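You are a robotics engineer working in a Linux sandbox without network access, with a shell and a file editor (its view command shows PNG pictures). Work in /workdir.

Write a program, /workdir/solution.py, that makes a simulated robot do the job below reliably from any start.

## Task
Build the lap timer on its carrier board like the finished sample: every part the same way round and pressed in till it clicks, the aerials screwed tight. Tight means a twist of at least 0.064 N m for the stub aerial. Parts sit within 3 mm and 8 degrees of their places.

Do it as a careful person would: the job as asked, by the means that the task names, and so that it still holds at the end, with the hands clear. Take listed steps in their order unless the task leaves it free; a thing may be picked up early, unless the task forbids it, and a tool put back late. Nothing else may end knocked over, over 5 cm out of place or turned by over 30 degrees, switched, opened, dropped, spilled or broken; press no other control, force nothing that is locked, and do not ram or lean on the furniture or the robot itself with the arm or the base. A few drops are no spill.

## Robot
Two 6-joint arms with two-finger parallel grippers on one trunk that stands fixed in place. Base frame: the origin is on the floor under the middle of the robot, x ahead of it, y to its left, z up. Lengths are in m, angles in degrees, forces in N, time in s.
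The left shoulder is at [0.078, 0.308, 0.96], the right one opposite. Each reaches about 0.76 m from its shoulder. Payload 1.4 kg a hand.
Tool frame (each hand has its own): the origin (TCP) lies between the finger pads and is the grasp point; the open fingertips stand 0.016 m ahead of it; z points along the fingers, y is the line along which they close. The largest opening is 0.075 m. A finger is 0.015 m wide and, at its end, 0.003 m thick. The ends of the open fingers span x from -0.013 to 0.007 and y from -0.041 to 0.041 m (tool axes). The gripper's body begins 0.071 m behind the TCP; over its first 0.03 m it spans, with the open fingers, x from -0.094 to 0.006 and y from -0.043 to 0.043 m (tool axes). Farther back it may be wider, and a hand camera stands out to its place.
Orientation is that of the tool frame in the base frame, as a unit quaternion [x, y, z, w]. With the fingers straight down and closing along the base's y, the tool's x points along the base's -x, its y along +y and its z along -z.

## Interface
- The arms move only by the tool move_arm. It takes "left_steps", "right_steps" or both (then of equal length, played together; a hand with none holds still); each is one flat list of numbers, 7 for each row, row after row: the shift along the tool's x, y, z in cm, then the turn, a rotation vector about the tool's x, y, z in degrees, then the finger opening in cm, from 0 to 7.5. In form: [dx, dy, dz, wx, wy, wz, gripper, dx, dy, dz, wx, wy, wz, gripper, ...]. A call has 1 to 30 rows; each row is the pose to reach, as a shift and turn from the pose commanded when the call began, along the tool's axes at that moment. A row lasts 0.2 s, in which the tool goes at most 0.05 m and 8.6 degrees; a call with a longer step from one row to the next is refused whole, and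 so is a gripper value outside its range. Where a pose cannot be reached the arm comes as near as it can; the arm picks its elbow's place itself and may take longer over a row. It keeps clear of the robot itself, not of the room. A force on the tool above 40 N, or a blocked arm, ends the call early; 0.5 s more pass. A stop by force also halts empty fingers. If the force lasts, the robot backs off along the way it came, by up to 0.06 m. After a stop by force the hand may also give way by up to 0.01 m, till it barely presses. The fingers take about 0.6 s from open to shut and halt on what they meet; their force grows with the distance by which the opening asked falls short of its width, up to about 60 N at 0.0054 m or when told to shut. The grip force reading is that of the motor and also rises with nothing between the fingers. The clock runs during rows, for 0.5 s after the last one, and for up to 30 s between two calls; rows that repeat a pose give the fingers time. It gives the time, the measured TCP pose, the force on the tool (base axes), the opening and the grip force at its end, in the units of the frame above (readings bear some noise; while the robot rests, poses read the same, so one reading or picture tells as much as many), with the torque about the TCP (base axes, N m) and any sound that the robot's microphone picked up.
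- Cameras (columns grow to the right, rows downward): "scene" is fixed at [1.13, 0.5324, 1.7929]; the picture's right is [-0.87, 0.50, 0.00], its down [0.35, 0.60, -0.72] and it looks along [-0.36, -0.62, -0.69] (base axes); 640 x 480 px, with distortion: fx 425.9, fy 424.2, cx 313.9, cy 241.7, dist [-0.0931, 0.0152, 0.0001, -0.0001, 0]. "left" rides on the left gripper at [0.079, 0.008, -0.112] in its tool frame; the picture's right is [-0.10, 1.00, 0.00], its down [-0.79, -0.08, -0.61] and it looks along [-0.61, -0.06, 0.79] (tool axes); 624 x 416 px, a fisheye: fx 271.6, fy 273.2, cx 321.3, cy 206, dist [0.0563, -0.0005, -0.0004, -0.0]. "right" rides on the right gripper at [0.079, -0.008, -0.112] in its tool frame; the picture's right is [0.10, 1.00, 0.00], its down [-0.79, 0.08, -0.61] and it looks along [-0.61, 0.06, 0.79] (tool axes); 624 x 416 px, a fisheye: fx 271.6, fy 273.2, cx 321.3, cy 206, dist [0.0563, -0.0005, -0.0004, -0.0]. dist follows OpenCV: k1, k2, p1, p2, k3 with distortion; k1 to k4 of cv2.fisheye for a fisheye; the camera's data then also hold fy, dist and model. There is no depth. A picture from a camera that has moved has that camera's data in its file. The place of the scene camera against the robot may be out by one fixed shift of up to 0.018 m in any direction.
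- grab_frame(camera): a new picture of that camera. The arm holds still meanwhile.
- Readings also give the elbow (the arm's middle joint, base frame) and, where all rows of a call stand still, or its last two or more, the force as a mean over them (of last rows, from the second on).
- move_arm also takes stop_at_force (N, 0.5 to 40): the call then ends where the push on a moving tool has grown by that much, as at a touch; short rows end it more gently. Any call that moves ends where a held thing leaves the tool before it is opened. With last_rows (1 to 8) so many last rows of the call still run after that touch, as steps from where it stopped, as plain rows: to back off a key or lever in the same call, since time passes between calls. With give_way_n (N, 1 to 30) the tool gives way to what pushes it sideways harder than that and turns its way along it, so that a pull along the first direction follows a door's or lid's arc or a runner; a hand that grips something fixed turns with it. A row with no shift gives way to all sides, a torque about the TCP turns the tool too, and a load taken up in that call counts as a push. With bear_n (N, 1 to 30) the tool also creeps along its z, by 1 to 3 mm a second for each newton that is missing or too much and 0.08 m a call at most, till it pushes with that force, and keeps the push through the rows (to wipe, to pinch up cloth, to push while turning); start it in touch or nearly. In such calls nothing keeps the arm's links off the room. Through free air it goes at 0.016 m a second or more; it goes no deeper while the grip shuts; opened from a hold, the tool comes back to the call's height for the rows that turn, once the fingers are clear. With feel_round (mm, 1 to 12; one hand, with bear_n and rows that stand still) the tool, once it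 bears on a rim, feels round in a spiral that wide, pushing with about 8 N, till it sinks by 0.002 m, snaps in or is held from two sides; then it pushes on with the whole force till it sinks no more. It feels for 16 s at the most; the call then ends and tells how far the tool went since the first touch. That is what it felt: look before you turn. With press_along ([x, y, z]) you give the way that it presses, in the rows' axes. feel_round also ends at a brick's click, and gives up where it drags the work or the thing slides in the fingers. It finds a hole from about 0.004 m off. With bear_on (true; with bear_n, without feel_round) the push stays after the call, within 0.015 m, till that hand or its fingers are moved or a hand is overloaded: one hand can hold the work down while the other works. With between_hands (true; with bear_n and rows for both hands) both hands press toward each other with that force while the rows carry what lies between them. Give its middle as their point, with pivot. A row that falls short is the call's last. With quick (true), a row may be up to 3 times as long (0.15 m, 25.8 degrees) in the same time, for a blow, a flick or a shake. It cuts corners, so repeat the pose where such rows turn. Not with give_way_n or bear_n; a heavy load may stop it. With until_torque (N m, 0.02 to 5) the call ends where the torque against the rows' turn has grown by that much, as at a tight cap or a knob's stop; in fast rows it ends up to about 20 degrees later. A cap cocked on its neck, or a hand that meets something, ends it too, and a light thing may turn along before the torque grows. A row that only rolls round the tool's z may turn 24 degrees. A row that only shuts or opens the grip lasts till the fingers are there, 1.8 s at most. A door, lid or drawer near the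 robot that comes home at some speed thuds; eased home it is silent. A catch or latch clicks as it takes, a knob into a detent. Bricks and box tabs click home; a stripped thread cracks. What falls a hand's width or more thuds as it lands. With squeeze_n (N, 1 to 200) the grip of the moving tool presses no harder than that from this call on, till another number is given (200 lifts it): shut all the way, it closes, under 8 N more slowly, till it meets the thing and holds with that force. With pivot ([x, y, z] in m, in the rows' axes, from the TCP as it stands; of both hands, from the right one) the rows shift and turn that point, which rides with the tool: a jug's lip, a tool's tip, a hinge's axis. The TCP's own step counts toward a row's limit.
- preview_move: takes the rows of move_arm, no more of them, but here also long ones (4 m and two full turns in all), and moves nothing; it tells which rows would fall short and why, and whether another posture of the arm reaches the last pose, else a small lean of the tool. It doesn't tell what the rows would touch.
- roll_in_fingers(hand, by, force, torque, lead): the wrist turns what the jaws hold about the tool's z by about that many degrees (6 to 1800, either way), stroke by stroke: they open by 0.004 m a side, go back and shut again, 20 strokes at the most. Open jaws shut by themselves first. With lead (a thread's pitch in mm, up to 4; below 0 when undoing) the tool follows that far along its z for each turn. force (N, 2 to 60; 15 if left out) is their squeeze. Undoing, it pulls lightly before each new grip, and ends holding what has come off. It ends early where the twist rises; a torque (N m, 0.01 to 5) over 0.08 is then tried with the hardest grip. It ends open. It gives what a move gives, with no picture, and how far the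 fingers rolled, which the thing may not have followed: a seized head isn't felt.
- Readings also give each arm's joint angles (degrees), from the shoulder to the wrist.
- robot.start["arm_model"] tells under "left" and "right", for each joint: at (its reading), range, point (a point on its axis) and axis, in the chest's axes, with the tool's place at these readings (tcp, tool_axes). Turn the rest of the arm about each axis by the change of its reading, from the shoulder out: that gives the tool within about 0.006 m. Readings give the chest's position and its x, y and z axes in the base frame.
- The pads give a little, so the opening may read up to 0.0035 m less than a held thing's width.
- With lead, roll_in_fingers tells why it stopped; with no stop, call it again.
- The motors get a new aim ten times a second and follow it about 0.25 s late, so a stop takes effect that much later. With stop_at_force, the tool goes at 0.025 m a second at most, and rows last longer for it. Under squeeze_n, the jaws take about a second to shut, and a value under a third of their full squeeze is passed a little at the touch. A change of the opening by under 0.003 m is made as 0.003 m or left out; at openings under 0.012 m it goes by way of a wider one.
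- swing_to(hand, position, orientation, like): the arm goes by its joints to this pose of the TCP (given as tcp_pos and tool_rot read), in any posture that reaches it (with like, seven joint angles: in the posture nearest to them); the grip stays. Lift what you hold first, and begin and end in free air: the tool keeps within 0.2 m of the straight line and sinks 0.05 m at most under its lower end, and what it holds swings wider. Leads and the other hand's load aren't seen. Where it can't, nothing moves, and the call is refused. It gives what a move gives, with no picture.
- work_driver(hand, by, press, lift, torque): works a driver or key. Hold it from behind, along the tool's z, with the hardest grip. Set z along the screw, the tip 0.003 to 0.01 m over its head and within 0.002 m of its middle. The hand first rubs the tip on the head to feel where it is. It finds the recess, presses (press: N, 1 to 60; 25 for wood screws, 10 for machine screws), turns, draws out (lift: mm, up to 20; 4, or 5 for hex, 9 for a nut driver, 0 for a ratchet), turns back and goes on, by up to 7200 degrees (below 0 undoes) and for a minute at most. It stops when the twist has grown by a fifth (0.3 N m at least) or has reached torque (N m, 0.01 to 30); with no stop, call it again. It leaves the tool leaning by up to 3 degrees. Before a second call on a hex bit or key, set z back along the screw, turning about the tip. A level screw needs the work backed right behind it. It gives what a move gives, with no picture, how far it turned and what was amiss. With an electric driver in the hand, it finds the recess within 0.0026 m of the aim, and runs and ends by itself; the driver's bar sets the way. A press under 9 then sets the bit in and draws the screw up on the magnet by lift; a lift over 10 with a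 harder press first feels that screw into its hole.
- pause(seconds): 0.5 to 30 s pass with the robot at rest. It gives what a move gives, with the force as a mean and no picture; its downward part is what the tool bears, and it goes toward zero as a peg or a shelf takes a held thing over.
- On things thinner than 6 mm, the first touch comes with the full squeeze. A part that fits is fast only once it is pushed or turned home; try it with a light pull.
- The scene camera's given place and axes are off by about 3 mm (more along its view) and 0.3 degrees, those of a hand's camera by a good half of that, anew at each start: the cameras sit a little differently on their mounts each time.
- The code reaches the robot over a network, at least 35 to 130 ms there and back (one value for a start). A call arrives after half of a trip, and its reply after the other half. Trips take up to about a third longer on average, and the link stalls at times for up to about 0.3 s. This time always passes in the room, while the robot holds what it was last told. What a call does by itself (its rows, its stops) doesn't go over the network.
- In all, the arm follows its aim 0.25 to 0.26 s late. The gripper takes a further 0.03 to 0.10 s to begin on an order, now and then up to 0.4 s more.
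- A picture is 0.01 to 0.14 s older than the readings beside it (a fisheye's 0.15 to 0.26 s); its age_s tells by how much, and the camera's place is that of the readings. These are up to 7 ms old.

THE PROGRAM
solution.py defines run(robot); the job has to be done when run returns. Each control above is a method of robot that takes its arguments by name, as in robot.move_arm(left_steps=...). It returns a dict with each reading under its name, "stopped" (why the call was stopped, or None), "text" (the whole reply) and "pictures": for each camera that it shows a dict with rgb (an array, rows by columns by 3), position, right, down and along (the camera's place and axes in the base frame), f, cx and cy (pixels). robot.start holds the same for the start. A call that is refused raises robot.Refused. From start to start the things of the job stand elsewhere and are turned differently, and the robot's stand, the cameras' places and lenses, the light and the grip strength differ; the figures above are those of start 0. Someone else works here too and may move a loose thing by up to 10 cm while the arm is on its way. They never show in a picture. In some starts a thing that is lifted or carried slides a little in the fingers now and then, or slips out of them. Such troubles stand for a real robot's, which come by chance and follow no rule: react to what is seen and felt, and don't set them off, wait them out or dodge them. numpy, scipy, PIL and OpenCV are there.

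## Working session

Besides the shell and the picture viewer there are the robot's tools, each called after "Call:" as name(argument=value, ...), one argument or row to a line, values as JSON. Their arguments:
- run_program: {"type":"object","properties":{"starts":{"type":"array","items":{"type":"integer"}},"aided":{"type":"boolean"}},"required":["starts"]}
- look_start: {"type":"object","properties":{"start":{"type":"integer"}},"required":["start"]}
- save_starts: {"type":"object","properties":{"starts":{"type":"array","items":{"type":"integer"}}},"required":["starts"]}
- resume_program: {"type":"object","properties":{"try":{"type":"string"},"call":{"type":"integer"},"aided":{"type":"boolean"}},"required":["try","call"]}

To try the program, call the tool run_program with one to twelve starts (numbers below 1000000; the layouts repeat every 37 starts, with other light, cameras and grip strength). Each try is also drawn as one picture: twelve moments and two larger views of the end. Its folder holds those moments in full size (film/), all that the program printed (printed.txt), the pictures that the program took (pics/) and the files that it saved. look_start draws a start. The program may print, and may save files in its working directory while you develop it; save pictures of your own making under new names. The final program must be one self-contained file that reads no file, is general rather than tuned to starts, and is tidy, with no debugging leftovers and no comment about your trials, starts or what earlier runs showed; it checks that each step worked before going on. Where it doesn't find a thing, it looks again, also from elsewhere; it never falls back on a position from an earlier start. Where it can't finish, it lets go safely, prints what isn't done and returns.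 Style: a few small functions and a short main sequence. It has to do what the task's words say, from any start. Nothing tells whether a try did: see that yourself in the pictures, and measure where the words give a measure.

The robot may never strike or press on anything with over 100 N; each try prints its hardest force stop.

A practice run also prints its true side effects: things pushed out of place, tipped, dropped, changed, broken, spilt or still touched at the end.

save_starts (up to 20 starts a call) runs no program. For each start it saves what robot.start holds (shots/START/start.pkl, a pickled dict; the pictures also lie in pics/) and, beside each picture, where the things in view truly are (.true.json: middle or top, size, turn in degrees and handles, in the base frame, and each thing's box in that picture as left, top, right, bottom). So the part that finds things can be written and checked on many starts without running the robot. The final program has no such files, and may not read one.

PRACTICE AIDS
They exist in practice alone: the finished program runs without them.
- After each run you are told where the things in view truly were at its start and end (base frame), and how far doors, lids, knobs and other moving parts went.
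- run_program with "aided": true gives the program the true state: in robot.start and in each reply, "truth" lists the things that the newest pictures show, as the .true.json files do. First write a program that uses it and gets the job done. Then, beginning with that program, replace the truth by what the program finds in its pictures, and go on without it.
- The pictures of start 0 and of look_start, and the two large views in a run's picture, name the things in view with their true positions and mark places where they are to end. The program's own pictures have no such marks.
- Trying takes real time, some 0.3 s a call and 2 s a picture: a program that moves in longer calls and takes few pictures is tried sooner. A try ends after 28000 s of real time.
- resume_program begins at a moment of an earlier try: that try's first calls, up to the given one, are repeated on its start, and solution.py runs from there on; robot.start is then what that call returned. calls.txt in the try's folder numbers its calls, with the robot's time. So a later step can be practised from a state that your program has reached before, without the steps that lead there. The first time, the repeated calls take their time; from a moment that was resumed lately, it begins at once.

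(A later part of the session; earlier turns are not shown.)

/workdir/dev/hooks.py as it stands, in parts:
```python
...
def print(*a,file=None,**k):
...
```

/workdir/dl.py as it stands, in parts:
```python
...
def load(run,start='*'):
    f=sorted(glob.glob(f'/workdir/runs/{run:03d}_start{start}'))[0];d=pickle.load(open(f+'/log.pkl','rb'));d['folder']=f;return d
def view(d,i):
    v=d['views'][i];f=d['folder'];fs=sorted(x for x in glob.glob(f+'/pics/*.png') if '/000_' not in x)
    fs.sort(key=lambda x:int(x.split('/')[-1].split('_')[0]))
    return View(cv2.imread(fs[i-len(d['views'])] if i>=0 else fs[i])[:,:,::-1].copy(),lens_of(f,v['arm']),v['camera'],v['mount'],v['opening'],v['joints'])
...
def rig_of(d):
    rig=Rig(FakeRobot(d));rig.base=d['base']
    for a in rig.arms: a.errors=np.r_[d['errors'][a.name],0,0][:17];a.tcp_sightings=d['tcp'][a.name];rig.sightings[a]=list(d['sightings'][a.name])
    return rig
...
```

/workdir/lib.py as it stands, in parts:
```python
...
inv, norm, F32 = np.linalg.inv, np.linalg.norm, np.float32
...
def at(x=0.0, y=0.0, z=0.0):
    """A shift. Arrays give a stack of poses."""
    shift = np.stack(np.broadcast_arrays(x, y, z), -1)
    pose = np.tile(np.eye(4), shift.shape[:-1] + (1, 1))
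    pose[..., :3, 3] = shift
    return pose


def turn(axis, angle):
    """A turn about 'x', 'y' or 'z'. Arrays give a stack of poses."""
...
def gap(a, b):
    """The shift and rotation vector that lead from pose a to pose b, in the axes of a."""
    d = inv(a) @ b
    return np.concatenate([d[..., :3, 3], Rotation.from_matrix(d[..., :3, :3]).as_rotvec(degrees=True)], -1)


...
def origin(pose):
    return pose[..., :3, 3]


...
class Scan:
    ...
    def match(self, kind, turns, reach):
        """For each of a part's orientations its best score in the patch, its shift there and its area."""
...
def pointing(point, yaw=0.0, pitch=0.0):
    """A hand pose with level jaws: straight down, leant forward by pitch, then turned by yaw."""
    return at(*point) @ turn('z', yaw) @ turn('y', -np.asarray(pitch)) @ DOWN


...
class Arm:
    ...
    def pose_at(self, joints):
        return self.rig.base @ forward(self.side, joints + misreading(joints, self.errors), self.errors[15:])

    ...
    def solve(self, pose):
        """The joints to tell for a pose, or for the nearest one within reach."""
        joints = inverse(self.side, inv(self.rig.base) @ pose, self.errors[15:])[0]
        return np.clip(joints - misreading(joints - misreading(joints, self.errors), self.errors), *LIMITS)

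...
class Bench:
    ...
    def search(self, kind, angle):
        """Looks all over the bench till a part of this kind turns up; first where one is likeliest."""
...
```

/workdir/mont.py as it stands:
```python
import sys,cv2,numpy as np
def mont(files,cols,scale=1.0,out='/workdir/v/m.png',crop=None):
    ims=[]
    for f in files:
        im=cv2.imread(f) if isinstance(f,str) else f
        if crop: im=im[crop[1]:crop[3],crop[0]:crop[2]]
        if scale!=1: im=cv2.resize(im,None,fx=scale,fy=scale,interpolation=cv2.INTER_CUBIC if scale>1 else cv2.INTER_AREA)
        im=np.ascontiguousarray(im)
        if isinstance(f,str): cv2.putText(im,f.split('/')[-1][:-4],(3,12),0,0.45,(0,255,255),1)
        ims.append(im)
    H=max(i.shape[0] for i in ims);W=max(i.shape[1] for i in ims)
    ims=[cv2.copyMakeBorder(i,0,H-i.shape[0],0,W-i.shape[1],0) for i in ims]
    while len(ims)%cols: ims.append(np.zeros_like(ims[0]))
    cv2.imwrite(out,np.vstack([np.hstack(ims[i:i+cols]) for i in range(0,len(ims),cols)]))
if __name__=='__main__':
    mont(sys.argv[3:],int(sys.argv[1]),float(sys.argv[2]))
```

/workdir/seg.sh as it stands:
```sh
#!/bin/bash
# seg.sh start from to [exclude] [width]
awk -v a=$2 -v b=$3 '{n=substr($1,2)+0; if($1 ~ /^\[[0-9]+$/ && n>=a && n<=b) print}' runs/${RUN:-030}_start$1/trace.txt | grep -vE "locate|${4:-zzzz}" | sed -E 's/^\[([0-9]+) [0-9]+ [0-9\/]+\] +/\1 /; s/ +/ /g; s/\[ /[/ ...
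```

```bash
cd /workdir; export OMP_NUM_THREADS=1 OPENBLAS_NUM_THREADS=1; cat > a17.py <<'E'
import re,glob,sys,numpy as np
R=np.load('v/strokes.npy');k=0
for f in sorted(glob.glob(f'runs/{int(sys.argv[1]):03d}_start*')):
    seqs=[];
    for l in open(f+'/trace.txt'):
        if 'FASTEN' in l: seqs.append([re.search(r'FASTEN (.*)',l)[1],l.split()[0][1:],[]])
        m=re.match(r'\[(\d+) .*STROKE (\d+) (\d+) (-?\d+) w([\d.]+) stud \[(.*?)\] hand \[(.*?)\].*array\(\[(.*?)\]\), ([-\d.]+), (\d+)',l)
        if m:
            r=R[(R[:,0]==int(f[-3:]))&(R[:,1]==int(m[1]))][0];seqs[-1][2].append([*eval('['+m[8]+']')[:2],r[5],r[6],*np.array(m[7].split(),float)[:3],float(m[5])])
        if 'TROUBLE' in l and seqs and 'hold the stub' in l: seqs[-1].append('MISS')
    for name,n,s,*e in seqs:
        if len(s)>1 or e:
            s=np.array(s).reshape(-1,8)
            print(f[-3:],n,re.sub(' +',' ',name),len(s),*(['creep %.0f %.0f'%tuple(s[-1,:2]-s[0,:2]),'elbow %.0f %.0f'%tuple(np.median(s[:,2:4],0)),'hand',np.median(s[:,4:7],0).round(1),'w%.1f'%s[:,7].min()] if len(s) else []),*e)
E
python a17.py 30
```

```text
562 169 left p55 y15 l0 [-7.5 -2. 45.4] 75 slack 4 20 creep 0 0 elbow 32 43 hand [-1.3 -0.4 -1.6] w11.5
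562 356 left p50 y15 l0 [-7. -1.9 33.1] 75 slack 11 20 creep 1 -1 elbow 49 44 hand [-1.8 -0.6  0.4] w11.8
562 539 right p55 y60 l0 [-3.9 -6.7 32.4] 75 slack 11 20 creep 1 0 elbow 50 45 hand [-0.5 -1.2 -0.6] w11.7
562 711 left p50 y30 l0 [-7.3 0. 33.1] 90 slack 9 17 creep 1 0 elbow 44 47 hand [-1.  -0.7 -1.5] w11.7
566 173 left p50 y30 l0 [-7. -1.9 33.1] 90 slack 5 17 creep 1 0 elbow 32 41 hand [-1.  -0.8 -1.3] w11.7
566 325 left p50 y30 l0 [-7. -1.9 33.1] 90 slack 17 17 creep 1 -1 elbow 54 43 hand [-0.8 -0.6 -0.8] w11.9
566 477 left p55 y15 l0 [-7.5 -2. 45.4] 75 slack 14 20 creep 0 -1 elbow 53 46 hand [-0.8 -0.4 -0. ] w11.5
566 647 left p50 y45 l0 [-6.3 -3.6 33.1] 105 slack 9 15 creep 1 0 elbow 43 34 hand [-0.5 -0.8 -1.8] w11.7
567 163 left p55 y15 l0 [-7.5 -2. 45.4] 75 slack 10 21 creep -1 1 elbow 45 56 hand [-0.8 -0.4 -1.3] w11.5
567 353 left p50 y15 l0 [-6.3 3.6 33.1] 75 slack 18 21 creep -2 2 elbow 59 58 hand [-0.8 -0.3  0.3] w11.8
567 563 right p55 y60 l0 [-6.7 -3.9 32.4] 75 slack 11 20 creep 0 -1 elbow 46 46 hand [-0.6 -1.5 -1.6] w11.8
567 754 left p50 y30 l0 [-6.3 -3.6 33.1] 90 slack 16 17 creep -1 0 elbow 56 65 hand [-1.  -0.7 -0.3] w11.8
569 320 right p65 y48 l0 [-10.9 0. 45.1] 45 slack 4 33 creep -1 -5 elbow 43 32 hand [ 0.3 -0.3  2.1] w11.3
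569 578 left p60 y15 l0 [-10.4 0. 46. ] 60 slack 2 0 MISS MISS
569 653 left p55 y-0 l0 [-9.5 -2.5 33.9] 45 slack 6 33 creep 1 -3 elbow 42 30 hand [-1.6 -0.2 -0.8] w11.8
569 934 right p60 y45 l0 [-8.2 0. 44.8] 45 slack 9 0 MISS
571 191 left p55 y15 l0 [-7.8 0. 45.4] 75 slack 12 21 creep 0 -1 elbow 48 43 hand [-1.3 -0.5 -0.6] w11.4
571 367 left p55 y30 l0 [-7.5 -2. 45.4] 90 slack 9 0 MISS
571 377 left p50 y15 l0 [-7.3 0. 33.1] 75 slack 17 10 creep 9 -2 elbow 54 34 hand [-2.4 -0.8 -0.6] w11.6 MISS
571 449 left p50 y13 l0 [-7.3 0. 46.1] 60 slack 9 12 creep -1 0 elbow 44 41 hand [-1.7 -0.6 -1.8] w11.6
571 571 right p60 y58 l0 [-5.8 -5.8 44.8] 60 slack 5 25 creep 1 0 elbow 46 45 hand [-0.6 -1.1 -0.5] w11.6
571 777 left p50 y26 l0 [-6.3 -3.6 33.1] 75 slack 7 20 creep 1 0 elbow 39 41 hand [-1.6 -1.  -1.9] w11.6
572 267 right p55 y60 l0 [-5.5 -5.5 32.4] 75 slack 16 20 creep -8 -5 elbow 57 54 hand [ 0.  -0.2  1.9] w11.6
572 458 left p55 y14 l0 [-5.5 -5.5 32.4] 90 slack 15 0 MISS
572 793 right p50 y72 l0 [-7.3 0. 33.1] 90 slack 9 17 creep -1 -1 elbow 47 59 hand [-0.2 -0.8 -1.1] w11.6
572 947 left p50 y42 l0 [-7. 1.9 46.1] 120 slack 13 13 creep -2 1 elbow 50 58 hand [-0.4 -0.6 -0.1] w11.6
574 185 left p10 y60 l0 [-1.6 0. 36.4] 135 slack 21 12 creep 0 0 elbow 62 59 hand [-0.2  0.1 -0.1] w11.8
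574 307 left p5 y15 l0 [-0. -0.8 36.5] 135 slack 20 12 creep 0 2 elbow 61 72 hand [ 0.4  0.4 -1.1] w11.6
574 429 left p15 y45 l0 [-1.7 -1.7 36.2] 135 slack 14 12 creep 0 0 elbow 53 52 hand [ 0.4  0.5 -0.2] w11.6
574 551 left p0 y15 l0 [-0. -0. 36.5] 135 slack 15 12 creep 0 1 elbow 56 81 hand [ 1.3  0.8 -1. ] w11.6
577 195 left p50 y30 l0 [-7. -1.9 46.1] 120 slack 15 1 creep 0 0 elbow 35 20 hand [-3.8 -2.5  0.9] w12.0 MISS
577 428 left p35 y15 l0 [-3.4 -6. 49.8] 90 slack 16 0 MISS
579 152 right p55 y60 l0 [-7.5 -2. 32.4] 75 slack 8 20 creep 0 0 elbow 45 37 hand [-0.2 -1.  -0.3] w11.7
579 353 left p60 y15 l0 [-10.4 0. 46. ] 75 slack 6 0 MISS
579 413 left p55 y-0 l0 [-8.5 -4.9 33.9] 60 slack 13 1 creep 0 0 elbow 50 30 hand [-0.6 -0.2 -5. ] w12.0 MISS
579 429 left p55 y-15 l0 [-7.5 -2. 45.4] 45 slack 18 1 creep 0 0 elbow 56 19 hand [-2.1  0.4 -3.6] w11.8 MISS
579 449 left p60 y15 l0 [-5.8 -5.8 44.8] 75 slack 6 2 creep 0 0 elbow 31 29 hand [-1.7 -0.7 -2.8] w11.7 MISS
579 542 right p50 y57 l0 [-7.3 0. 33.1] 75 slack 9 20 creep 0 0 elbow 43 46 hand [-0.5 -1.3 -0.6] w11.7
581 154 left p50 y15 l0 [-7. -1.9 33.1] 90 slack 17 17 creep 0 0 elbow 56 44 hand [-1.2 -0.4 -0.4] w11.7
581 306 left p50 y30 l0 [-6.3 -3.6 33.1] 105 slack 15 15 creep -1 0 elbow 55 52 hand [-1.2 -0.7 -0.1] w11.7
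581 446 right p50 y75 l0 [ 1.9 -7. 33.1] 90 slack 8 17 creep 1 0 elbow 46 60 hand [ 0.  -1.4  0. ] w11.8
581 601 left p50 y45 l0 [-5.1 -5.1 46.1] 120 slack 9 13 creep 0 1 elbow 45 54 hand [-0.8 -0.7 -0.7] w11.3
585 156 right p40 y75 l0 [-1.6 -5.9 34.3] 105 slack 12 15 creep 0 -1 elbow 52 52 hand [-0.3 -1.5  0.6] w11.8
585 298 right p45 y75 l0 [-1.7 -6.5 46.7] 90 slack 11 17 creep 0 0 elbow 52 59 hand [ 0.  -1.2 -0.6] w11.5
585 466 right p35 y43 l0 [-3.9 -3.9 47.8] 90 slack 36 17 creep -3 -2 elbow 76 46 hand [-0.4 -0.4 -0.2] w11.4
585 620 left p50 y13 l0 [-7. -1.9 33.1] 90 slack 21 17 creep 0 0 elbow 57 42 hand [-0.8 -0.3 -0.1] w11.6
588 165 right p25 y90 l0 [-1. -3.9 35.6] 120 slack 15 13 creep 0 0 elbow 53 53 hand [-0.1 -0.6 -1.1] w11.8
588 296 left p30 y30 l0 [-4.6 -1.2 35.2] 135 slack 19 12 creep 0 0 elbow 59 44 hand [-1.3 -0.7 -1. ] w12.0
588 402 right p15 y90 l0 [-0.6 -2.4 36.2] 135 slack 16 12 creep 0 0 elbow 55 54 hand [-0.1  1.1 -0.3] w11.8 MISS MISS
```

```bash
cd /workdir; ./seg.sh 571 365 378 "TWIST" 170; echo; ./seg.sh 579 307 316 "zz" 170;./seg.sh 579 353 363 "zz" 170; ./seg.sh 579 405 452 "zz" 170; echo;  ./seg.sh 569 570 590 "zz" 170;  ./seg.sh 569 925 946 "zz" 170
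```

```text
367 FASTEN left p55 y30 l0 [-7.5 -2. 45.4] 90 slack 9
369 lower 12 0 [12.1 -11.6 10. ] lag [0. 0. 0. 0. 0. 0.]
371 lower 26 1 [11.1 -14.9 -14.1] lag [0. 0. 0. 0. 0. 0.]
377 SITS True [1.3 0.5 2.6]
377 REVIEW True
377 TROUBLE the hand does not hold the stub aerial squarely 
377 FASTEN left p50 y15 l0 [-7.3 0. 33.1] 75 slack 17

307 taken w11.4 slip [0.8 -0. -1.3 -0.1 0.8 0.3]
307 goal SEAT ('p65 y15 l0', 'slack 12')
309 lower 12 0 [1.8 2.2 -2.6] lag [-2.3 3.2 -1.2 0.3 0.3 -1.9]
310 AT [-6.9 8. 9.7 -1.8 7. 1.2] raw [-6. 8.2 9.6 -1.8 6.5 1.2] slip [0.7 -0.2 -1.3 -0.2 1.3 0.4] m0.91 
311 lower 8 1 [5.5 -8. 10.1] lag [-2.3 3.2 -1.2 0.3 0.3 -1.9]
313 ON [2.8 -1.1 14.9 -2.3 5.9 -1.2] raw [4.3 -0.8 14.7 -2.1 4.9 -1.2] slip [0.3 -0.1 -1.3 -0.1 2.3 0.4] m0.80 want z5.1
316 <move_arm> {'stopped': 'stopped in row 8 (left hand): LIMIT at 40 N (the readings are from after the stop)'}
353 FASTEN left p60 y15 l0 [-10.4 0. 46. ] 75 slack 6
355 lower 12 0 [0.8 0.9 -0.3] lag [-0.8 5.5 -11.1 7.6 1. -0.3]
357 lower 26 1 [0.7 0.6 -0.1] lag [-0.8 5.5 -11.1 7.6 1. -0.3]
363 REVIEW False
363 TROUBLE the hand does not hold the stub aerial squarely 
406 lower 8 1 [2.6 -1.7 0. ] lag [-2.1 2.7 -4.1 1.2 -3.8 -1.1]
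407 HOOKED [-1.7 1.1] [0.7 -0.4] [-2.3 2.7 0.8 0.6 0.7 -0.1]
408 AT [-0.8 0.7 2.3 -0.1 -0.3 -0.2] raw [0.8 -0.4 2.2 -0.5 -0.9 -0.2] slip [-1.5 -0.2 2.2 0.4 2.1 -0.4] m0.88 
408 SITS True [1.1 2.3 0.3]
410 STROKE 30 4 31 w11.5 stud [-3.2 -3.7 -0.8] hand 0 (([47.7, 27.4, 32.4]), -166.0, 0)
410 TWIST tz 0.06 F [-8.5 1.6 3.6] Tfull [0.01, -0.08, 0.06] arm [5.4 -2. ]
413 FASTEN left p55 y-0 l0 [-8.5 -4.9 33.9] 60 slack 13
415 lower 12 0 [0.5 0.1 -1.5] lag [-0.2 3.3 -3.6 1.1 0.7 2.3]
417 lower 26 1 [0.2 0.7 2.1] lag [-0.2 3.3 -3.6 1.1 0.7 2.3]
421 STROKE 60 4 91 w12.0 stud [-1. -4.4 1.5] hand [-0.6 -0.2 -5. 0.3 0.4 0.5] (([47.7, 27.4, 32.4]), 135.0, 0)
421 TWIST tz 0.00 F [-6.4 1.1 3. ] Tfull [0.01, -0.27, 0.0] arm [23.8 -9.9]
429 SITS True [1.7 0.7 3.5]
429 REVIEW True
429 TROUBLE the hand does not hold the stub aerial squarely 
429 FASTEN left p55 y-15 l0 [-7.5 -2. 45.4] 45 slack 18
431 lower 12 0 [-0.3 0.5 -1.5] lag [-0.5 -0.4 4.2 -3.5 -1. -0.2]
433 lower 26 1 [1.7 0.4 1.1] lag [-0.5 -0.4 4.2 -3.5 -1. -0.2]
437 STROKE 45 4 136 w11.8 stud [0.5 -6.8 0.6] hand [-2.1 0.4 -3.6 0.2 0.3 0.3] (([50.7, 26.4, 32.4]), 99.0, 0)
437 TWIST tz 0.05 F [-6.7 1.7 4.3] Tfull [0.06, -0.35, 0.05] arm [36.4 -12.6]
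438 <move_arm> {'stopped': 'stopped in row 1 (left hand): the arm was blocked'}
442 <move_arm> {'stopped': 'stopped in row 1 (left hand): LIMIT at 40 N (the readings are from after the stop)'}
449 SITS True [1.3 0.6 4. ]
449 REVIEW True
449 TROUBLE the hand does not hold the stub aerial squarely 
449 FASTEN left p60 y15 l0 [-5.8 -5.8 44.8] 75 slack 6
451 lower 12 0 [-0.1 0.8 -1.3] lag [-0.2 -0.2 3.4 -3. 0.9 -2.9]
452 CARRIER [4.7 -5.1 0. 0. 0. -2.5]

571 lower 8 1 [0.2 -0.2 -1.7] lag [-2.2 -1.1 1. -5.1 -2. -3.2]
572 HOOKED [2. 0.4] [-1. -0.2] [-4.8 1.5 -1.7 0.6 1.3 -0.3]
573 AT [-4.9 -0.7 0.5 -0. 1.7 -0.2] raw [-6.5 -1.2 0.6 -0.6 2.7 -0.2] slip [2.6 -0.5 -3.5 -0.4 1.2 0.2] m0.88 
573 SITS True [4.9 0.5 1.7]
575 STROKE 70 4 71 w11.8 stud [-1.6 -4.5 -1. ] hand 0 (([55.3, 21.5, 31.4]), 123.0, 4)
575 TWIST tz 0.11 F [-12. -0.6 4.9] Tfull [-0.13, -0.01, 0.11] arm [13.7 -2.2]
578 FASTEN left p60 y15 l0 [-10.4 0. 46. ] 60 slack 2
580 lower 12 0 [1.2 1.8 -3.3] lag [-1.1 9.2 -15. 7.4 -0.4 -1.7]
582 lower 26 1 [2.1 0.4 3. ] lag [-1.1 9.2 -15. 7.4 -0.4 -1.7]
588 REVIEW False
588 TROUBLE the hand does not hold the stub aerial squarely 
590 scan v120 [62.5 27.8 36.2] ['stub aerial [51.4 -3.5 10. ] yaw -86 tilt 88 q0.52']
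590 TROUBLE the stub aerial cannot be reached where it lies 
927 lower 8 1 [0.9 -1.3 0.7] lag [-1. -2.2 4.4 -3.1 -0.5 -1.2]
928 HOOKED [1.3 1.5] [1.8 1.9] [-3.5 -0.7 -4.6 -0.5 1.7 -0.3]
929 AT [-3.6 -0.8 -5.1 -0.2 1.5 -0.4] raw [-3.5 -0.6 -5.1 0.1 1.3 -0.5] slip [-0.1 -0.4 -2.1 -0.7 0.9 0.4] m0.85 
929 SITS True [3.7 -5.1 1.5]
931 STROKE 55 4 56 w11.6 stud [1.9 -1.7 -0. ] hand 0 (([63.9, -82.4, 33.4]), -176.0, 1)
931 TWIST tz 0.05 F [-9.1 -6.6 4.5] Tfull [-0.06, -0.11, 0.05] arm [12.3 1. ]
934 FASTEN right p60 y45 l0 [-8.2 0. 44.8] 45 slack 9
936 lower 12 0 [0.9 -0.7 2.9] lag [-0.9 -2. -0.8 0.2 -0.6 0.4]
937 CARRIER [-3. -6.9 0. 0. 0. -4.1]
938 lower 26 1 [-0.2 -1. -1.5] lag [-0.9 -2. -0.8 0.2 -0.6 0.4]
944 REVIEW False
944 TROUBLE the hand does not hold the stub aerial squarely 
946 TROUBLE the stub aerial cannot be reached where it lies 
```

```bash
cd /workdir; export OMP_NUM_THREADS=1 OPENBLAS_NUM_THREADS=1; cat > pv.py <<'E'
"""pv.py start:call ... : the hand camera pictures nearest after these calls"""
from dl import *
import sys,os
ims=[];D={}
for a in sys.argv[1:]:
    s,n=a.split(':');d=D.setdefault(s,None) or load(int(os.environ.get('RUN',30)),s);D[s]=d
    i=next(i for i,v in enumerate(d['views']) if v['n']>=int(n));v=view(d,i);im=v.rgb[:,:,::-1].copy()
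    if not os.environ.get('FULL'): im=cv2.resize(im[0:280,112:532],None,fx=1,fy=1)
    cv2.putText(im,f"{s}:{d['views'][i]['n']} v{i} {d['views'][i]['arm']} {np.round(v.joints).astype(int)}",(2,12),0,.42,(255,255,0),1);ims.append(im)
c=3 if not os.environ.get('FULL') else 2
ims+=[0*ims[0]]*(-len(ims)%c);cv2.imwrite('v/m.png',np.vstack([np.hstack(ims[i:i+c]) for i in range(0,len(ims),c)]))
E
python pv.py 571:369 571:376 579:310 579:313 579:322 579:355 579:362 569:580 569:587 569:936 569:943 579:427
```

```text
(no output)
```

View /workdir/v/m.png

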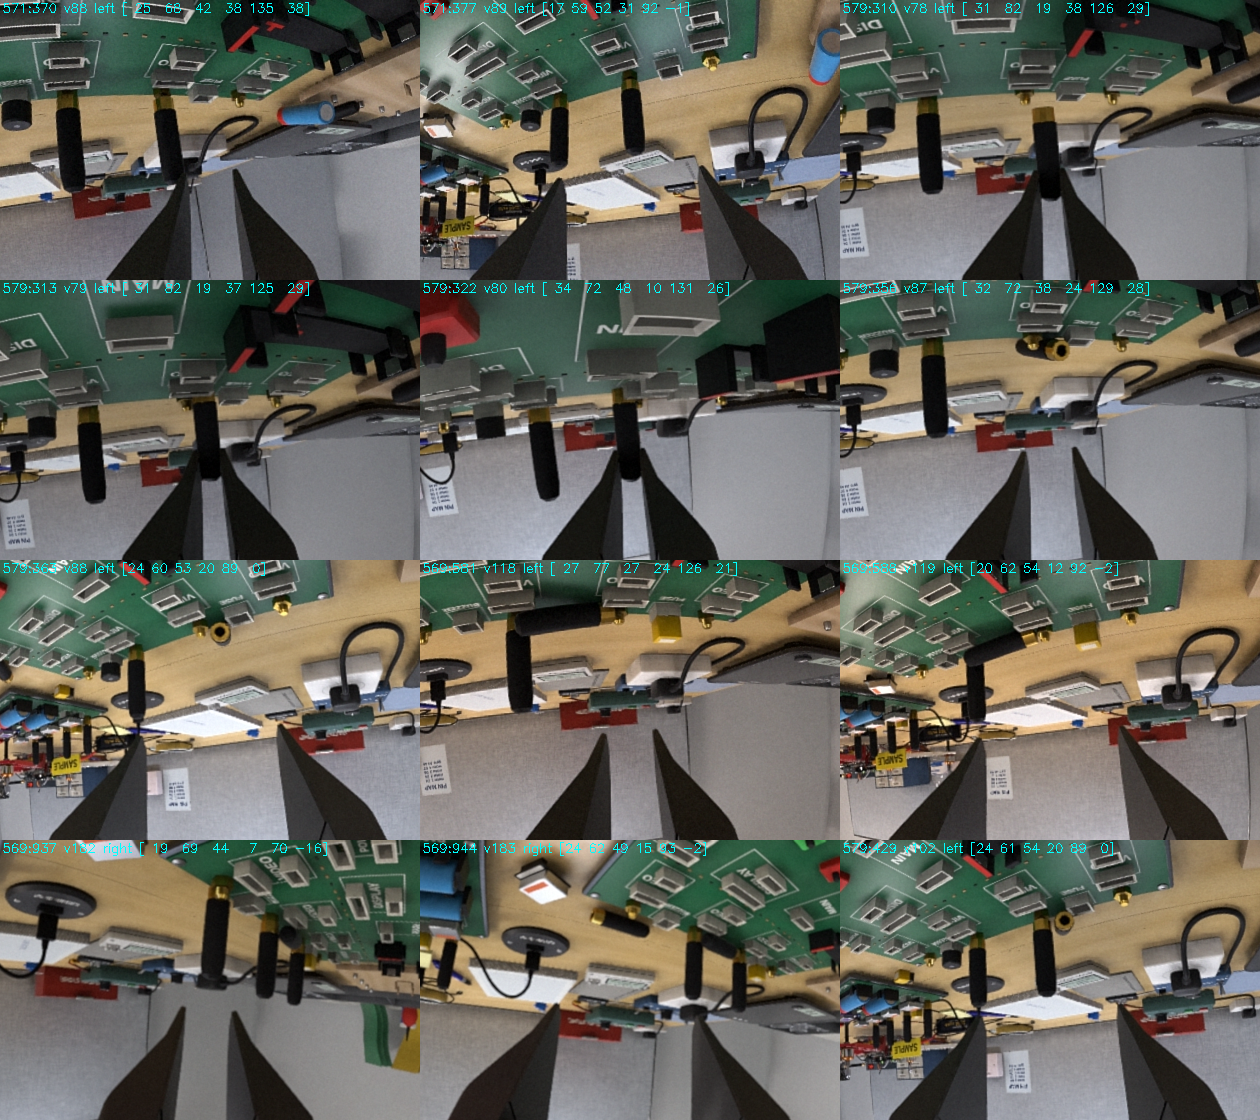

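```bash
cd /workdir; sed -n 362,386p runs/030_start571/calls.txt | tr '\n' ';'; echo; sed -n 276,288p src/e_arm.py; grep -h "lower" runs/030_*/trace.txt | sed -E 's/.*lower ([0-9]+) ([01]) \[(.*)\] lag.*/\1 \2 \3/' | awk '$1==12{r=sqrt($3*$3+$4*$4+$5*$5); h[r<3?0:r<5?3:r<10?5:r<20?10:20]++} END{for(k in h) print k,h[k]}' | sort -n; grep -H "lower 12" runs/030_*/trace.txt | sed -E 's/runs.030_start([0-9]+).*:\[([0-9]+).*lower 12 0 \[(.*)\] lag.*/\1 \2 \3/' | awk '{r=sqrt($3*$3+$4*$4+$5*$5); if(r>5.5) printf "%s:%s %.0f; ",$1,$2,r}'; export OMP_NUM_THREADS=1; python - <<'E'
import re,glob
import numpy as np
for f in sorted(glob.glob('runs/0[23][6-90]_start*/trace.txt')):
    if int(f[5:8])<26: continue
    L=[l for l in open(f) if 'locate' not in l];kind=None
    for i,l in enumerate(L):
        if 'INSTALL' in l: kind=l
        if 'SITS' in l and kind and 'aerial' in kind and 'AT' in L[i-1]:
            v=re.search(r'SITS (\w+) \[(.*)\]',l);o=np.array(v[2].split(),float)
            nxt=[x for x in L[i+1:i+60] if re.search('STROKE|SCREWED|TROUBLE',x)]
            t=re.search(r'array\(\[(.*?)\]\), ([-\d.]+), (\d+)',nxt[0]) if nxt and v[1]=='True' else None
            print('%s:%s %s %.1f,%.1f%s'%(f[7:8]+f[14:17].rstrip('/t'),l.split()[0][1:],v[1][0],o[0],o[1],'' if not t else '>%.0f/%s'%(eval('['+t[1]+']')[2],t[3])),end='; ')
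E
```

```text
362 1039.5 s grab_frame;363 1044.6 s move_arm;364 1045.6 s move_arm;365 1046.8 s move_arm;366 1048.0 s move_arm;367 1049.0 s move_arm;368 1053.3 s move_arm;369 1055.5 s move_arm;370 1055.5 s grab_frame;371 1059.0 s move_arm;372 1060.8 s move_arm;373 1062.2 s move_arm;374 1063.7 s move_arm;375 1064.5 s move_arm;376 1067.3 s move_arm;377 1067.3 s grab_frame;378 1071.1 s move_arm;379 1073.2 s move_arm;380 1073.3 s grab_frame;381 1077.1 s move_arm;382 1078.6 s move_arm;383 1078.7 s grab_frame;384 1083.7 s move_arm;385 1084.7 s move_arm;386 1085.7 s move_arm;

    def __init__(self, robot):
        self.robot, self.time, self.heard = robot, 0.0, ''
        self.base = locate_carrier(robot.start['pictures']['scene'])
        self.arms = Arm(self, 'right', -1), Arm(self, 'left', 1)
        self.sightings = {arm: [] for arm in self.arms}
        self.skyline = np.full(MAP_SIZE, 80, F32)
        self.renew()

    def renew(self):
        """At the start and after a stop the commands of both arms are not known."""
        for arm in self.arms:
            arm.renew()
0 810
3 54
5 30
10 20
20 13
567:131 6; 567:1304 7; 569:538 7; 569:1081 34; 569:1172 6; 569:1234 20; 571:48 10; 571:369 20; 571:574 6; 571:1433 6; 572:154 7; 572:240 56; 572:253 56; 572:493 25; 572:506 9; 572:519 28; 572:532 17; 572:564 24; 572:577 12; 572:590 15; 572:603 14; 572:636 21; 572:649 43; 572:662 9; 572:677 9; 572:727 11; 577:214 29; 577:225 35; 577:251 50; 577:276 56; 577:298 7; 577:455 9; 577:464 8; 577:473 8; 577:484 7; 577:499 12; 577:512 16; 577:525 11; 577:538 9; 577:547 12; 577:556 15; 577:565 12; 577:574 9; 577:587 12; 577:596 10; 577:605 10; 577:614 9; 577:623 13; 577:632 10; 577:641 11; 577:650 11; 577:659 12; 577:1036 7; 577:1049 6; 579:483 12; 585:301 9; 588:1029 6; 9483:299 T 1.1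,2.2>32/0; 9483:482 T 1.1,2.4>32/0; 9490:374 T 1.4,2.2>32/0; 9490:547 T 1.9,1.0>32/0; 9493:196 T 2.6,2.3>32/0; 9493:374 T 0.2,2.4>32/0; 9494:321 T 0.2,2.3>32/0; 9495:236 T 0.4,2.1>32/0; 9495:496 F 2.4,4.9; 9495:509 F 7.9,-0.6; 9495:522 T 3.8,-0.0>38/1; 9497:240 T 0.8,2.2>32/0; 9497:411 T 1.2,2.0>32/0; 9504:265 T 0.4,2.3>32/0; 9504:438 T 0.4,2.7>32/0; 9508:323 T 0.7,2.3>32/0; 9508:526 T 0.6,2.3>32/0; 9511:374 F 1.6,4.8; 9511:387 T 0.8,2.2>32/0; 9515:313 F 0.9,4.7; 9515:326 F 3.2,4.8; 9515:339 F 2.2,4.7; 9515:352 T 0.6,2.3>32/0; 9515:531 T 0.9,2.7>32/0; 9516:312 T 0.5,2.1>32/0; 9516:489 T 0.8,2.4>32/0; 0562:151 F 0.8,4.7; 0562:164 T 1.3,2.1>32/0; 0562:351 T 0.5,2.4>32/0; 0562:521 F 0.4,4.8; 0562:534 T 1.4,2.2>32/0; 0562:706 T 1.2,2.6>32/0; 0566:168 T 0.6,2.1>32/0; 0566:320 T 1.1,2.2>32/0; 0566:472 T 1.4,2.3>32/0; 0566:642 T 0.7,2.4>32/0; 0567:158 T 1.8,2.3>32/0; 0567:335 F 0.3,4.7; 0567:348 T 0.8,2.2>32/0; 0567:545 F 1.3,4.4; 0567:558 T 1.9,1.9>32/0; 0567:749 T 1.0,2.5>32/0; 0569:315 T 0.7,2.0>32/0; 0569:547 F 1.3,5.0; 0569:560 F 2.0,4.9; 0569:573 T 4.9,0.5>31/4; 0569:648 T 2.6,2.4>32/0; 0569:916 F 12.6,-2.6; 0569:929 T 3.7,-5.1>33/1; 0571:186 T 1.2,2.1>32/0; 0571:362 T 0.6,2.1>32/0; 0571:566 T 2.8,2.0>32/0; 0571:772 T 0.8,2.1>32/0; 0572:236 F 9.5,16.4; 0572:249 F 10.8,17.6; 0572:262 T 3.9,2.0>34/1; 0572:434 T 0.1,2.1>32/0; 0572:502 F 17.0,1.0; 0572:515 F 17.1,16.2; 0572:528 F 11.3,-5.2; 0572:541 F 15.8,0.6; 0572:573 F 13.8,16.4; 0572:586 F 16.9,0.6; 0572:599 F 16.7,18.8; 0572:612 F 16.7,18.9; 0572:645 F 16.8,24.8; 0572:658 F 20.9,15.6; 0572:788 T 0.3,2.1>32/0; 0574:180 T 2.4,-0.5>32/0; 0574:302 T 1.8,-0.8>32/0; 0574:424 T 0.7,2.4>32/0; 0574:546 T 1.8,-0.7>32/0; 0577:154 F 1.3,4.8; 0577:167 T 1.3,2.3>32/0; 0577:360 T 0.4,2.5>32/0; 0579:147 T 0.4,2.0>32/0; 0579:322 F 8.5,-6.2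; 0579:335 F 2.1,4.9; 0579:348 T 4.4,0.3>31/4; 0579:408 T 1.1,2.3>32/0; 0579:537 T 1.2,2.5>32/0; 0581:149 T 1.3,2.5>32/0; 0581:301 T 0.3,2.3>32/0; 0581:441 T 0.3,2.3>32/0; 0581:596 T 1.9,2.2>32/0; 0585:151 T 0.4,2.5>32/0; 0585:293 T 1.2,2.5>32/0; 0585:448 T 0.5,2.6>32/0; 0585:615 T 1.7,2.2>32/0; 0588:160 T 0.5,2.3>32/0; 0588:291 T 1.5,2.1>32/0; 0588:397 T 1.4,2.0>32/0; 
```

```bash
cd /workdir; export OMP_NUM_THREADS=1; ./seg.sh 571 377 385 zz 150; python - <<'E'
from dl import *
for s,calls in ((571,(362,370,377,380)),(572,(228,231,236,241,244,249,254,257,262)),(569,(1081,1234))):
    d=load(30,s);rig=rig_of(d);A={a.name:a for a in rig.arms}
    for n in calls:
        v=next(v for v in d['views'] if v['n']>=n);a=A[v['arm']];print(s,v['n'],v['arm'],v['joints'].round(1),origin(a.pose_at(v['joints'])).round(1),origin(v['camera']@inv(v['mount'])).round(1))
    if s==571:
        a=A['left'];h=at(58,27,5.9+3.0)@turn('z',15)@pointing((0,0,40),15,55)@at(z=6.5-16);print('want',a.solve(at(z=26)@h),origin(at(z=26)@h))
E
./seg.sh 572 213 264 "TWIST" 150
```

```text
377 SITS True [1.3 0.5 2.6]
377 REVIEW True
377 TROUBLE the hand does not hold the stub aerial squarely 
377 FASTEN left p50 y15 l0 [-7.3 0. 33.1] 75 slack 17
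379 lower 12 0 [1.1 1. 0.5] lag [-1.7 4.1 -10.9 9.1 -1.7 1.1]
381 lower 26 1 [-0.7 0.2 0.3] lag [-1.7 4.1 -10.9 9.1 -1.7 1.1]
385 STROKE 75 4 160 w12.0 stud [0.9 -0.7 1.6] hand [0.4 -0. -1.4 -0.2 0.2 0.3] (([52.1, 30.1, 31.4]), -40.0, 0)
385 TWIST tz 0.08 F [-9.9 -0.5 2.2] Tfull [0.01, 0.02, 0.08] arm [-0.1 -4.1]
571 362 left [ 23.9  59.2  71.3   0.8 123.5  20.9] [45.2 23.9 43.1] [46.  23.7 43.4]
571 370 left [ 25.   68.1  41.5  38.2 134.7  37.6] [38.8 35.1 69.6] [36.3 36.4 68.3]
571 377 left [16.8 58.8 51.9 30.7 91.6 -0.9] [41.  27.4 87.3] [40.1 28.3 87.3]
571 380 left [ 22.4  61.5  55.2  22.5 118.8  24.4] [49.3 24.1 66.9] [48.6 24.9 66.1]
want [ 25.24  68.29  39.88  35.57 133.36  38.04] [51.26 23.11 80.35]
572 228 left [ 41.1  71.7  49.6  -4.1 144.8  27.7] [ 44.5 -27.1  60.9] [ 44.5 -27.1  60.9]
572 231 left [ 40.8  73.7  46.6  -1.2 144.3  28.5] [ 45.7 -26.2  51.5] [ 47.6 -31.7  50.2]
572 236 left [ 39.4  80.1  23.5  23.1 137.9  37.4] [ 53.1 -33.1  70.2] [ 53.1 -33.1  70.2]
572 241 left [ 41.3  67.7  50.4  -9.6 146.9  28.9] [ 54.7 -35.1 115.5] [ 54.7 -35.1 115.5]
572 244 left [ 41.2  70.3  48.5  -7.2 146.   28.9] [ 53.9 -34.6  92.9] [ 53.9 -34.6  92.9]
572 249 left [ 39.3  79.6  24.9  21.2 138.   36.7] [ 55.5 -33.1  70.7] [ 55.5 -33.1  70.7]
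572 254 left [ 41.3  68.3  49.8 -10.4 147.2  28.7] [ 56.8 -34.9 114.8] [ 56.8 -34.9 114.8]
572 257 left [ 41.3  69.8  49.9  -9.4 146.3  28.6] [ 53.9 -34.5  94.6] [ 53.9 -34.5  94.6]
572 262 left [ 39.7  78.6  29.3  19.4 138.9  36.9] [ 48.6 -31.5  57.7] [ 48.2 -32.1  55.2]
569 1082 left [ 22.7  76.5  24.7  34.4 100.5  13.4] [29.3 15.3 63.4] [29.7 14.5 64.1]
569 1235 right [17.  78.6 22.  25.9 89.7 -4.7] [  75.9 -158.1   62.8] [  69.7 -161.9   63.9]
213 INSTALL stub aerial [58. -27. 5.9]
216 scan v43 [1.5 307.3 4.3] ['stub aerial [3.3 311.8 4.7] yaw -107 tilt 89 q1.05']
216 take stub aerial [3.3 311.8 4.7] yaw -107 tilt 89 q1.05 left p-24 y-107 l-0 cost 12.8
218 lower 12 0 [-0.4 0.8 -0.2] lag [-0.8 -3.2 6.8 -4.3 0.2 -3.9]
220 lower 26 0 [0.7 1.6 0. ] lag [-3.4 3.8 -8.5 7.5 -2.3 -1.8]
223 FREE True 8.8
225 taken w11.2 slip [-1.7 -0.1 -0.7 -0.1 0.5 0. ]
225 goal SEAT ('p65 y19 l0', 'slack 1')
227 lower 12 0 [1.5 0.1 0.1] lag [-1. 5.5 -12.7 9.4 0.2 2. ]
228 AT [-0.8 2.1 9.6 1.8 -8.6 -0.3] raw [0.7 2.5 9.8 2.1 -9.4 -0.3] slip [-2. -0.2 -0.7 -0.1 1.3 0. ] m0.86 
229 lower 8 1 [-1.6 0. -0.9] lag [-1. 5.5 -12.7 9.4 0.2 2. ]
231 ON [5.1 -1.7 -0.7 3.2 -8.2 -2.7] raw [3.7 -1.9 -0.8 3.4 -9. -2.7] slip [-0.6 0. -3.8 -0.1 2.2 -0. ] m0.83 want z5.1
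234 lower 8 1 [0.2 -0.1 -2. ] lag [-1. 5.5 -12.7 9.4 0.2 2. ]
235 HOOKED [2. 0.4] [0.8 0.2] [3.4 -8.7 14.6 -2.7 -1.8 -0.3]
236 AT [5.1 -8. 16.4 -3.1 -1.9 -0.2] raw [4.1 -8.3 16.4 -3.2 -1.8 -0.3] slip [-1. 0.1 -3.8 -0.2 2. 0. ] m0.79 
236 SITS False [9.5 16.4 3.6]
238 FREE True 121.7
240 lower 12 0 [-12.2 7.7 -54.4] lag [0. 0. 0. 0. 0. 0.]
242 lower 8 1 [-14.4 9. -57.7] lag [0. 0. 0. 0. 0. 0.]
247 lower 8 1 [-15.3 8.8 -59.5] lag [0. 0. 0. 0. 0. 0.]
248 HOOKED [2. 0.4] [2.5 0.5] [8.4 -8.4 20.2 -3.2 -2.3 -0.3]
249 AT [7.2 -8. 17.6 -2.9 -1.9 -0.5] raw [6.2 -8.2 17.6 -2.8 -1.9 -0.6] slip [-0.6 -0. -3.3 -0.1 1.5 -0.4] m0.88 
249 SITS False [10.8 17.6 3.5]
251 FREE True 122.1
253 lower 12 0 [-13.7 7.5 -54.1] lag [0. 0. 0. 0. 0. 0.]
255 lower 8 1 [-13.5 8.3 -58.6] lag [0. 0. 0. 0. 0. 0.]
260 lower 8 1 [-14.7 8.4 -57.5] lag [0. 0. 0. 0. 0. 0.]
261 HOOKED [2. 0.4] [-1. -0.2] [-1. -4.3 4.8 -1.3 -0.8 -0.3]
262 CARRIER [1.2 -1.6 0. 0. 0. 0.3]
262 AT [3.8 0.7 2. -0.3 -1.3 3.4] raw [3.2 0.8 2. 0.2 -1.2 3.4] slip [-0.7 -0.1 -3. -0. 1.2 -1.1] m0.88 
262 SITS True [3.9 2. 1.3]
264 STROKE 55 4 53 w11.6 stud [1.3 -1.2 2.3] hand 0 (([76.9, -26.7, 34.4]), 132.0, 1)
```

```bash
cd /workdir; export OMP_NUM_THREADS=1; ./seg.sh 572 66 168 "swing_to" 150; python pv.py 572:77 572:80 572:112 572:115 572:120 572:155
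```

```text
67 lower 26 0 [-0.8 0.1 -2.9] lag [-1. 8.9 -6.9 -1. -1.1 -3.2]
68 lower 26 0 [-0.2 0.4 -2.4] lag [-0.1 7.3 -0.1 -9.3 1.5 0.6]
71 FREE True 10.7
73 taken w12.9 slip [1.2 -0.3 -2.4 0.1 0.8 -0.1]
73 goal SEAT ('p55 y-0 l0', 'slack 3')
75 lower 12 0 [0.8 -0.5 1.3] lag [-1.2 -1.6 1. -1.4 -2.6 -2.8]
76 AT [1.2 -3.4 11.7 5.9 -7. -0.5] raw [2.1 -3.4 11.7 5.8 -7.7 -0.6] slip [1. -0.2 -2.5 -0. 1.5 -0.1] m0.76 
77 lower 8 1 [-0.6 0.2 -1.4] lag [-1.2 -1.6 1. -1.4 -2.6 -2.8]
79 ON [0. -2.9 7.1 5.6 -6. -0.3] raw [0.2 -2.9 7.1 5.5 -6. -0.3] slip [0.6 -0.3 -2.6 -0.1 1.5 0. ] m0.73 want z7.8
82 lower 8 1 [0.7 -0.6 -1.8] lag [-1.2 -1.6 1. -1.4 -2.6 -2.8]
83 HOOKED [-1. -1.] [0. 0.] [2.4 2.5 8.5 0.4 -0.8 -0.1]
84 AT [-3.9 -0.7 6.8 -0.1 -1.1 -0.6] raw [-3.3 -0.7 6.7 -0.2 -1.5 -0.6] slip [1.1 -0.4 -3.1 -0.1 1.9 0.1] m0.85 
84 SITS False [3.9 6.8 1.1]
86 FREE True 9.7
87 <move_arm> {'stopped': 'stopped in row 3 (right hand): LIMIT at 40 N (the readings are from after the stop)'}
89 ABANDON w12.9 [27.5 49.8 28.3]
91 FREE True 2.1
91 goal stage (([-143. , -57. , -11.6]), 'p55 y-0 l0', 'slack 32')
93 lower 12 0 [1. -0.4 0.4] lag [-1.9 -0.4 -0.3 -0.9 -2.2 -1.8]
94 lower 16 1 [-5.4 -2.9 -7.4] lag [-1.9 -0.4 -0.3 -0.9 -2.2 -1.8]
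97 TROUBLE the right arm was stopped on its way 
100 scan v28 [-143. -57. -1.6] ['video receiver [-132. -110.6 -4. ] yaw 141 tilt 0 q0.84', 'menu knob [-154.8 -15.9 -3.5] yaw 9 tilt 0 q0.53', 'fuse [
100 take fuse [-143.2 -59.5 -2. ] yaw -1 tilt 0 q0.61 left p40 y-1 l-0 cost 8.4
102 lower 12 0 [0.8 0.7 -1.5] lag [-0.7 1.5 1.8 -3.9 1.4 0.2]
104 lower 26 0 [0.3 -1. 0.9] lag [-0.2 2. -1.6 -1.6 1.4 -0.6]
107 FREE True 8.3
109 taken w13.3 slip [0.3 0.4 2.6 -0.2 1. 0.3]
109 goal SEAT ('p40 y-0 l0', 'slack 8')
111 lower 12 0 [2.2 0.8 4.1] lag [-2. -3.7 0.1 -1.9 -1.6 -0.5]
112 AT [-1.6 -2.3 7.8 6.4 -6.1 -0.3] raw [-2.2 -2.3 8. 6.4 -6.3 -0.3] slip [0. 0.5 2.6 -0.2 1.3 0.3] m0.92 
113 lower 8 1 [-1.9 0.2 -5. ] lag [-2. -3.7 0.1 -1.9 -1.6 -0.5]
115 ON [-6.5 -1.2 6.8 5.9 -5.7 -0.1] raw [-3.2 -1.3 6. 5.8 -6. -0.1] slip [-2. 0.2 6.2 -0.2 1.6 0.4] m0.92 want z7.8
118 lower 8 1 [0.3 -0.5 -3.1] lag [-2. -3.7 0.1 -1.9 -1.6 -0.5]
119 HOOKED [-1. -1.] [0. -0.] [10.8 -4.8 8.6 -1.7 -2.4 -0. ]
120 AT [3.5 -0.3 5.5 -1.6 -3.6 0.2] raw [4.1 -0.4 5.5 -1.7 -5. 0.3] slip [-1.7 0.2 6.1 -0.3 3. 0.6] m0.93 
120 SITS False [3.5 5.5 3.9]
122 <move_arm> {'stopped': 'stopped in row 5 (left hand): LIMIT at 40 N (the readings are from after the stop)'}
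124 FREE False 9.8
126 <move_arm> {'stopped': 'stopped in row 4 (left hand): LIMIT at 40 N (the readings are from after the stop)'}
129 FASTEN left p40 y-0 l0 [-7.7 0. 24.7] 0 slack 8
130 <move_arm> {'stopped': 'stopped in row 1 (left hand): LIMIT at 40 N (the readings are from after the stop)'}
135 <move_arm> {'stopped': 'stopped in row 1 (left hand): LIMIT at 40 N (the readings are from after the stop)'}
138 <move_arm> {'stopped': 'stopped in row 3 (left hand): LIMIT at 40 N (the readings are from after the stop)'}
140 TROUBLE the left arm was stopped on its way 
140 FASTEN left p40 y-0 l0 [-7.7 0. 24.7] 0 slack 8
142 lower 12 0 [1.9 1.1 1.6] lag [-2.3 -1.8 1.5 -3.9 -2.4 -0.6]
144 lower 26 1 [-1.2 0.5 2.4] lag [-2.3 -1.8 1.5 -3.9 -2.4 -0.6]
145 PUSH 30 False [0.9 0.3 -0.1 -0.2 -0. -0.1]
150 REVIEW False
152 scan v36 [57.6 54. 11.6] ['fuse [1.5 58.9 9.4] yaw -179 tilt 180 q0.36']
152 take fuse [1.5 58.9 9.4] yaw -179 tilt 180 q0.36 left p45 y-89 l0 cost 125.5
154 lower 12 0 [2.3 -0.3 6.1] lag [0. 0. 0. 0. 0. 0.]
155 CARRIER [8.8 -6. 0. 0. 0. 0.6]
156 <move_arm> {'stopped': 'stopped in row 4 (left hand): LIMIT at 40 N (the readings are from after the stop)'}
158 lower 26 0 [44.6 -3.1 -7.5] lag [0. 0. 0. 0. 0. 0.]
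158 ABANDON w20.7 [-34.2 71.2 20.7]
161 <move_arm> {'stopped': 'stopped in row 2 (left hand): LIMIT at 40 N (the readings are from after the stop)'}
163 TROUBLE the hand did not get down to the fuse 
164 <move_arm> {'stopped': 'stopped in row 3 (left hand): LIMIT at 40 N (the readings are from after the stop)'}
166 TROUBLE the left arm was stopped on its way 
167 <move_arm> {'stopped': 'stopped in row 4 (left hand): LIMIT at 40 N (the readings are from after the stop)'}
```

View /workdir/v/m.png

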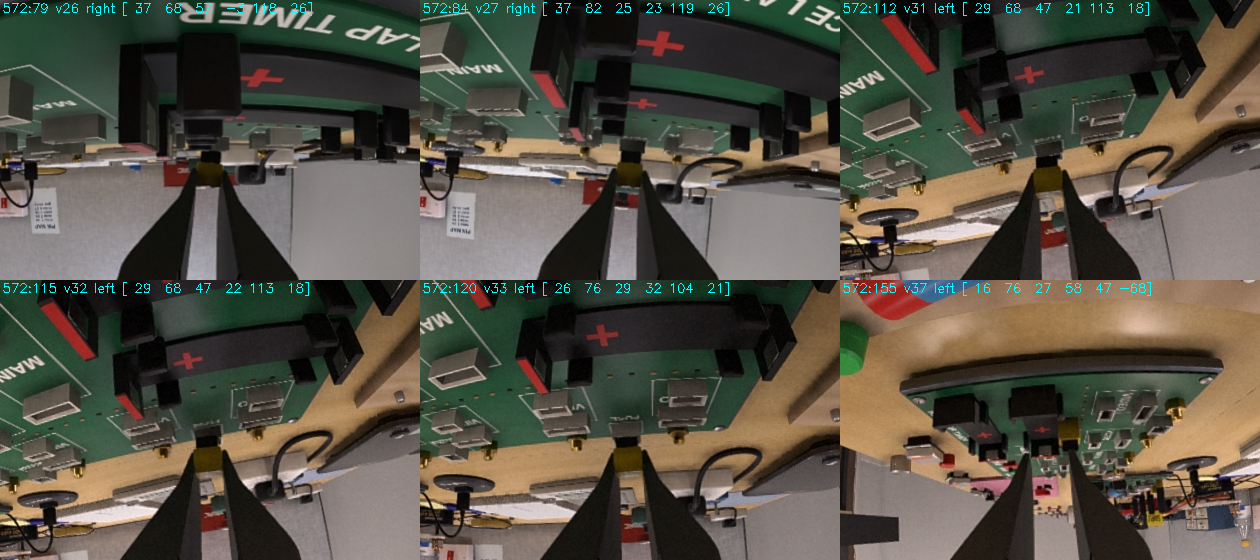

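```bash
cd /workdir; export OMP_NUM_THREADS=1; python - <<'E'
from dl import *
R=[]
for f in sorted(glob.glob('runs/0[23][890]_start*')):
    if int(f[5:8])<28: continue
    try: d=pickle.load(open(f+'/log.pkl','rb'))
    except Exception: continue
    for v in d['views'][19:]:
        if v.get('information') is None: continue
        a=v['cam0']@inv(v['mount']);b=v['camera']@inv(v['mount'])
        R.append((v['joints'][2],v['opening']<19.9 or 0,norm(origin(a)-origin(b)),norm(gap(a,b)[3:]),int(f.split('start')[1]),v['n']))
R=np.array(R)
for lo,hi in((0,22),(22,25),(25,28),(28,31),(31,34),(34,38),(38,45),(45,60),(60,180)):
    s=R[(R[:,0]>=lo)&(R[:,0]<hi)]
    if len(s): print(lo,hi,len(s),'pos',np.percentile(s[:,2],[50,90,100]),'rot',np.percentile(s[:,3],[50,90,100]))
import re
for f in sorted(glob.glob('runs/0[23][890]_start*')):
    if int(f[5:8])<28: continue
    d=pickle.load(open(f+'/log.pkl','rb'));last=-99;out=[]
    for l in open(f+'/trace.txt'):
        if 'passed its limit' in l or 'out of reach' in l or 'blocked' in l:
            n=int(l.split()[0][1:])
            if n>last+25:
                v=[v for v in d['views'] if v['n']<=n][-1];out.append('%d(%s e%.0f @-%d)'%(n,'L' if 'limit' in l else 'B' if 'blocked' in l else 'R',v['joints'][2],n-v['n']))
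            last=n
    if out: print(f[5:],*out)
E
```

```text
0 22 38 pos [ 4.54  8.06 16.  ] rot [0.71 1.18 3.25]
22 25 35 pos [4.24 5.57 7.18] rot [0.76 1.14 1.69]
25 28 25 pos [3.92 7.77 9.49] rot [0.8  1.46 2.27]
28 31 24 pos [3.36 6.4  9.31] rot [0.51 1.26 2.89]
31 34 59 pos [3.   4.75 8.33] rot [0.53 1.15 2.94]
34 38 56 pos [3.39 5.13 8.59] rot [0.56 1.34 2.41]
38 45 496 pos [3.22 6.4  9.82] rot [0.59 1.74 4.59]
45 60 1699 pos [ 3.12  6.79 28.85] rot [0.66 1.83 5.44]
60 180 1659 pos [ 2.89  5.27 35.79] rot [ 0.67  1.4  10.36]
028_start114 48(L e106 @-3) 108(B e53 @-6)Traceback (most recent call last):
  File "<stdin>", line 18, in <module>
FileNotFoundError: [Errno 2] No such file or directory: 'runs/028_start269/log.pkl'
```

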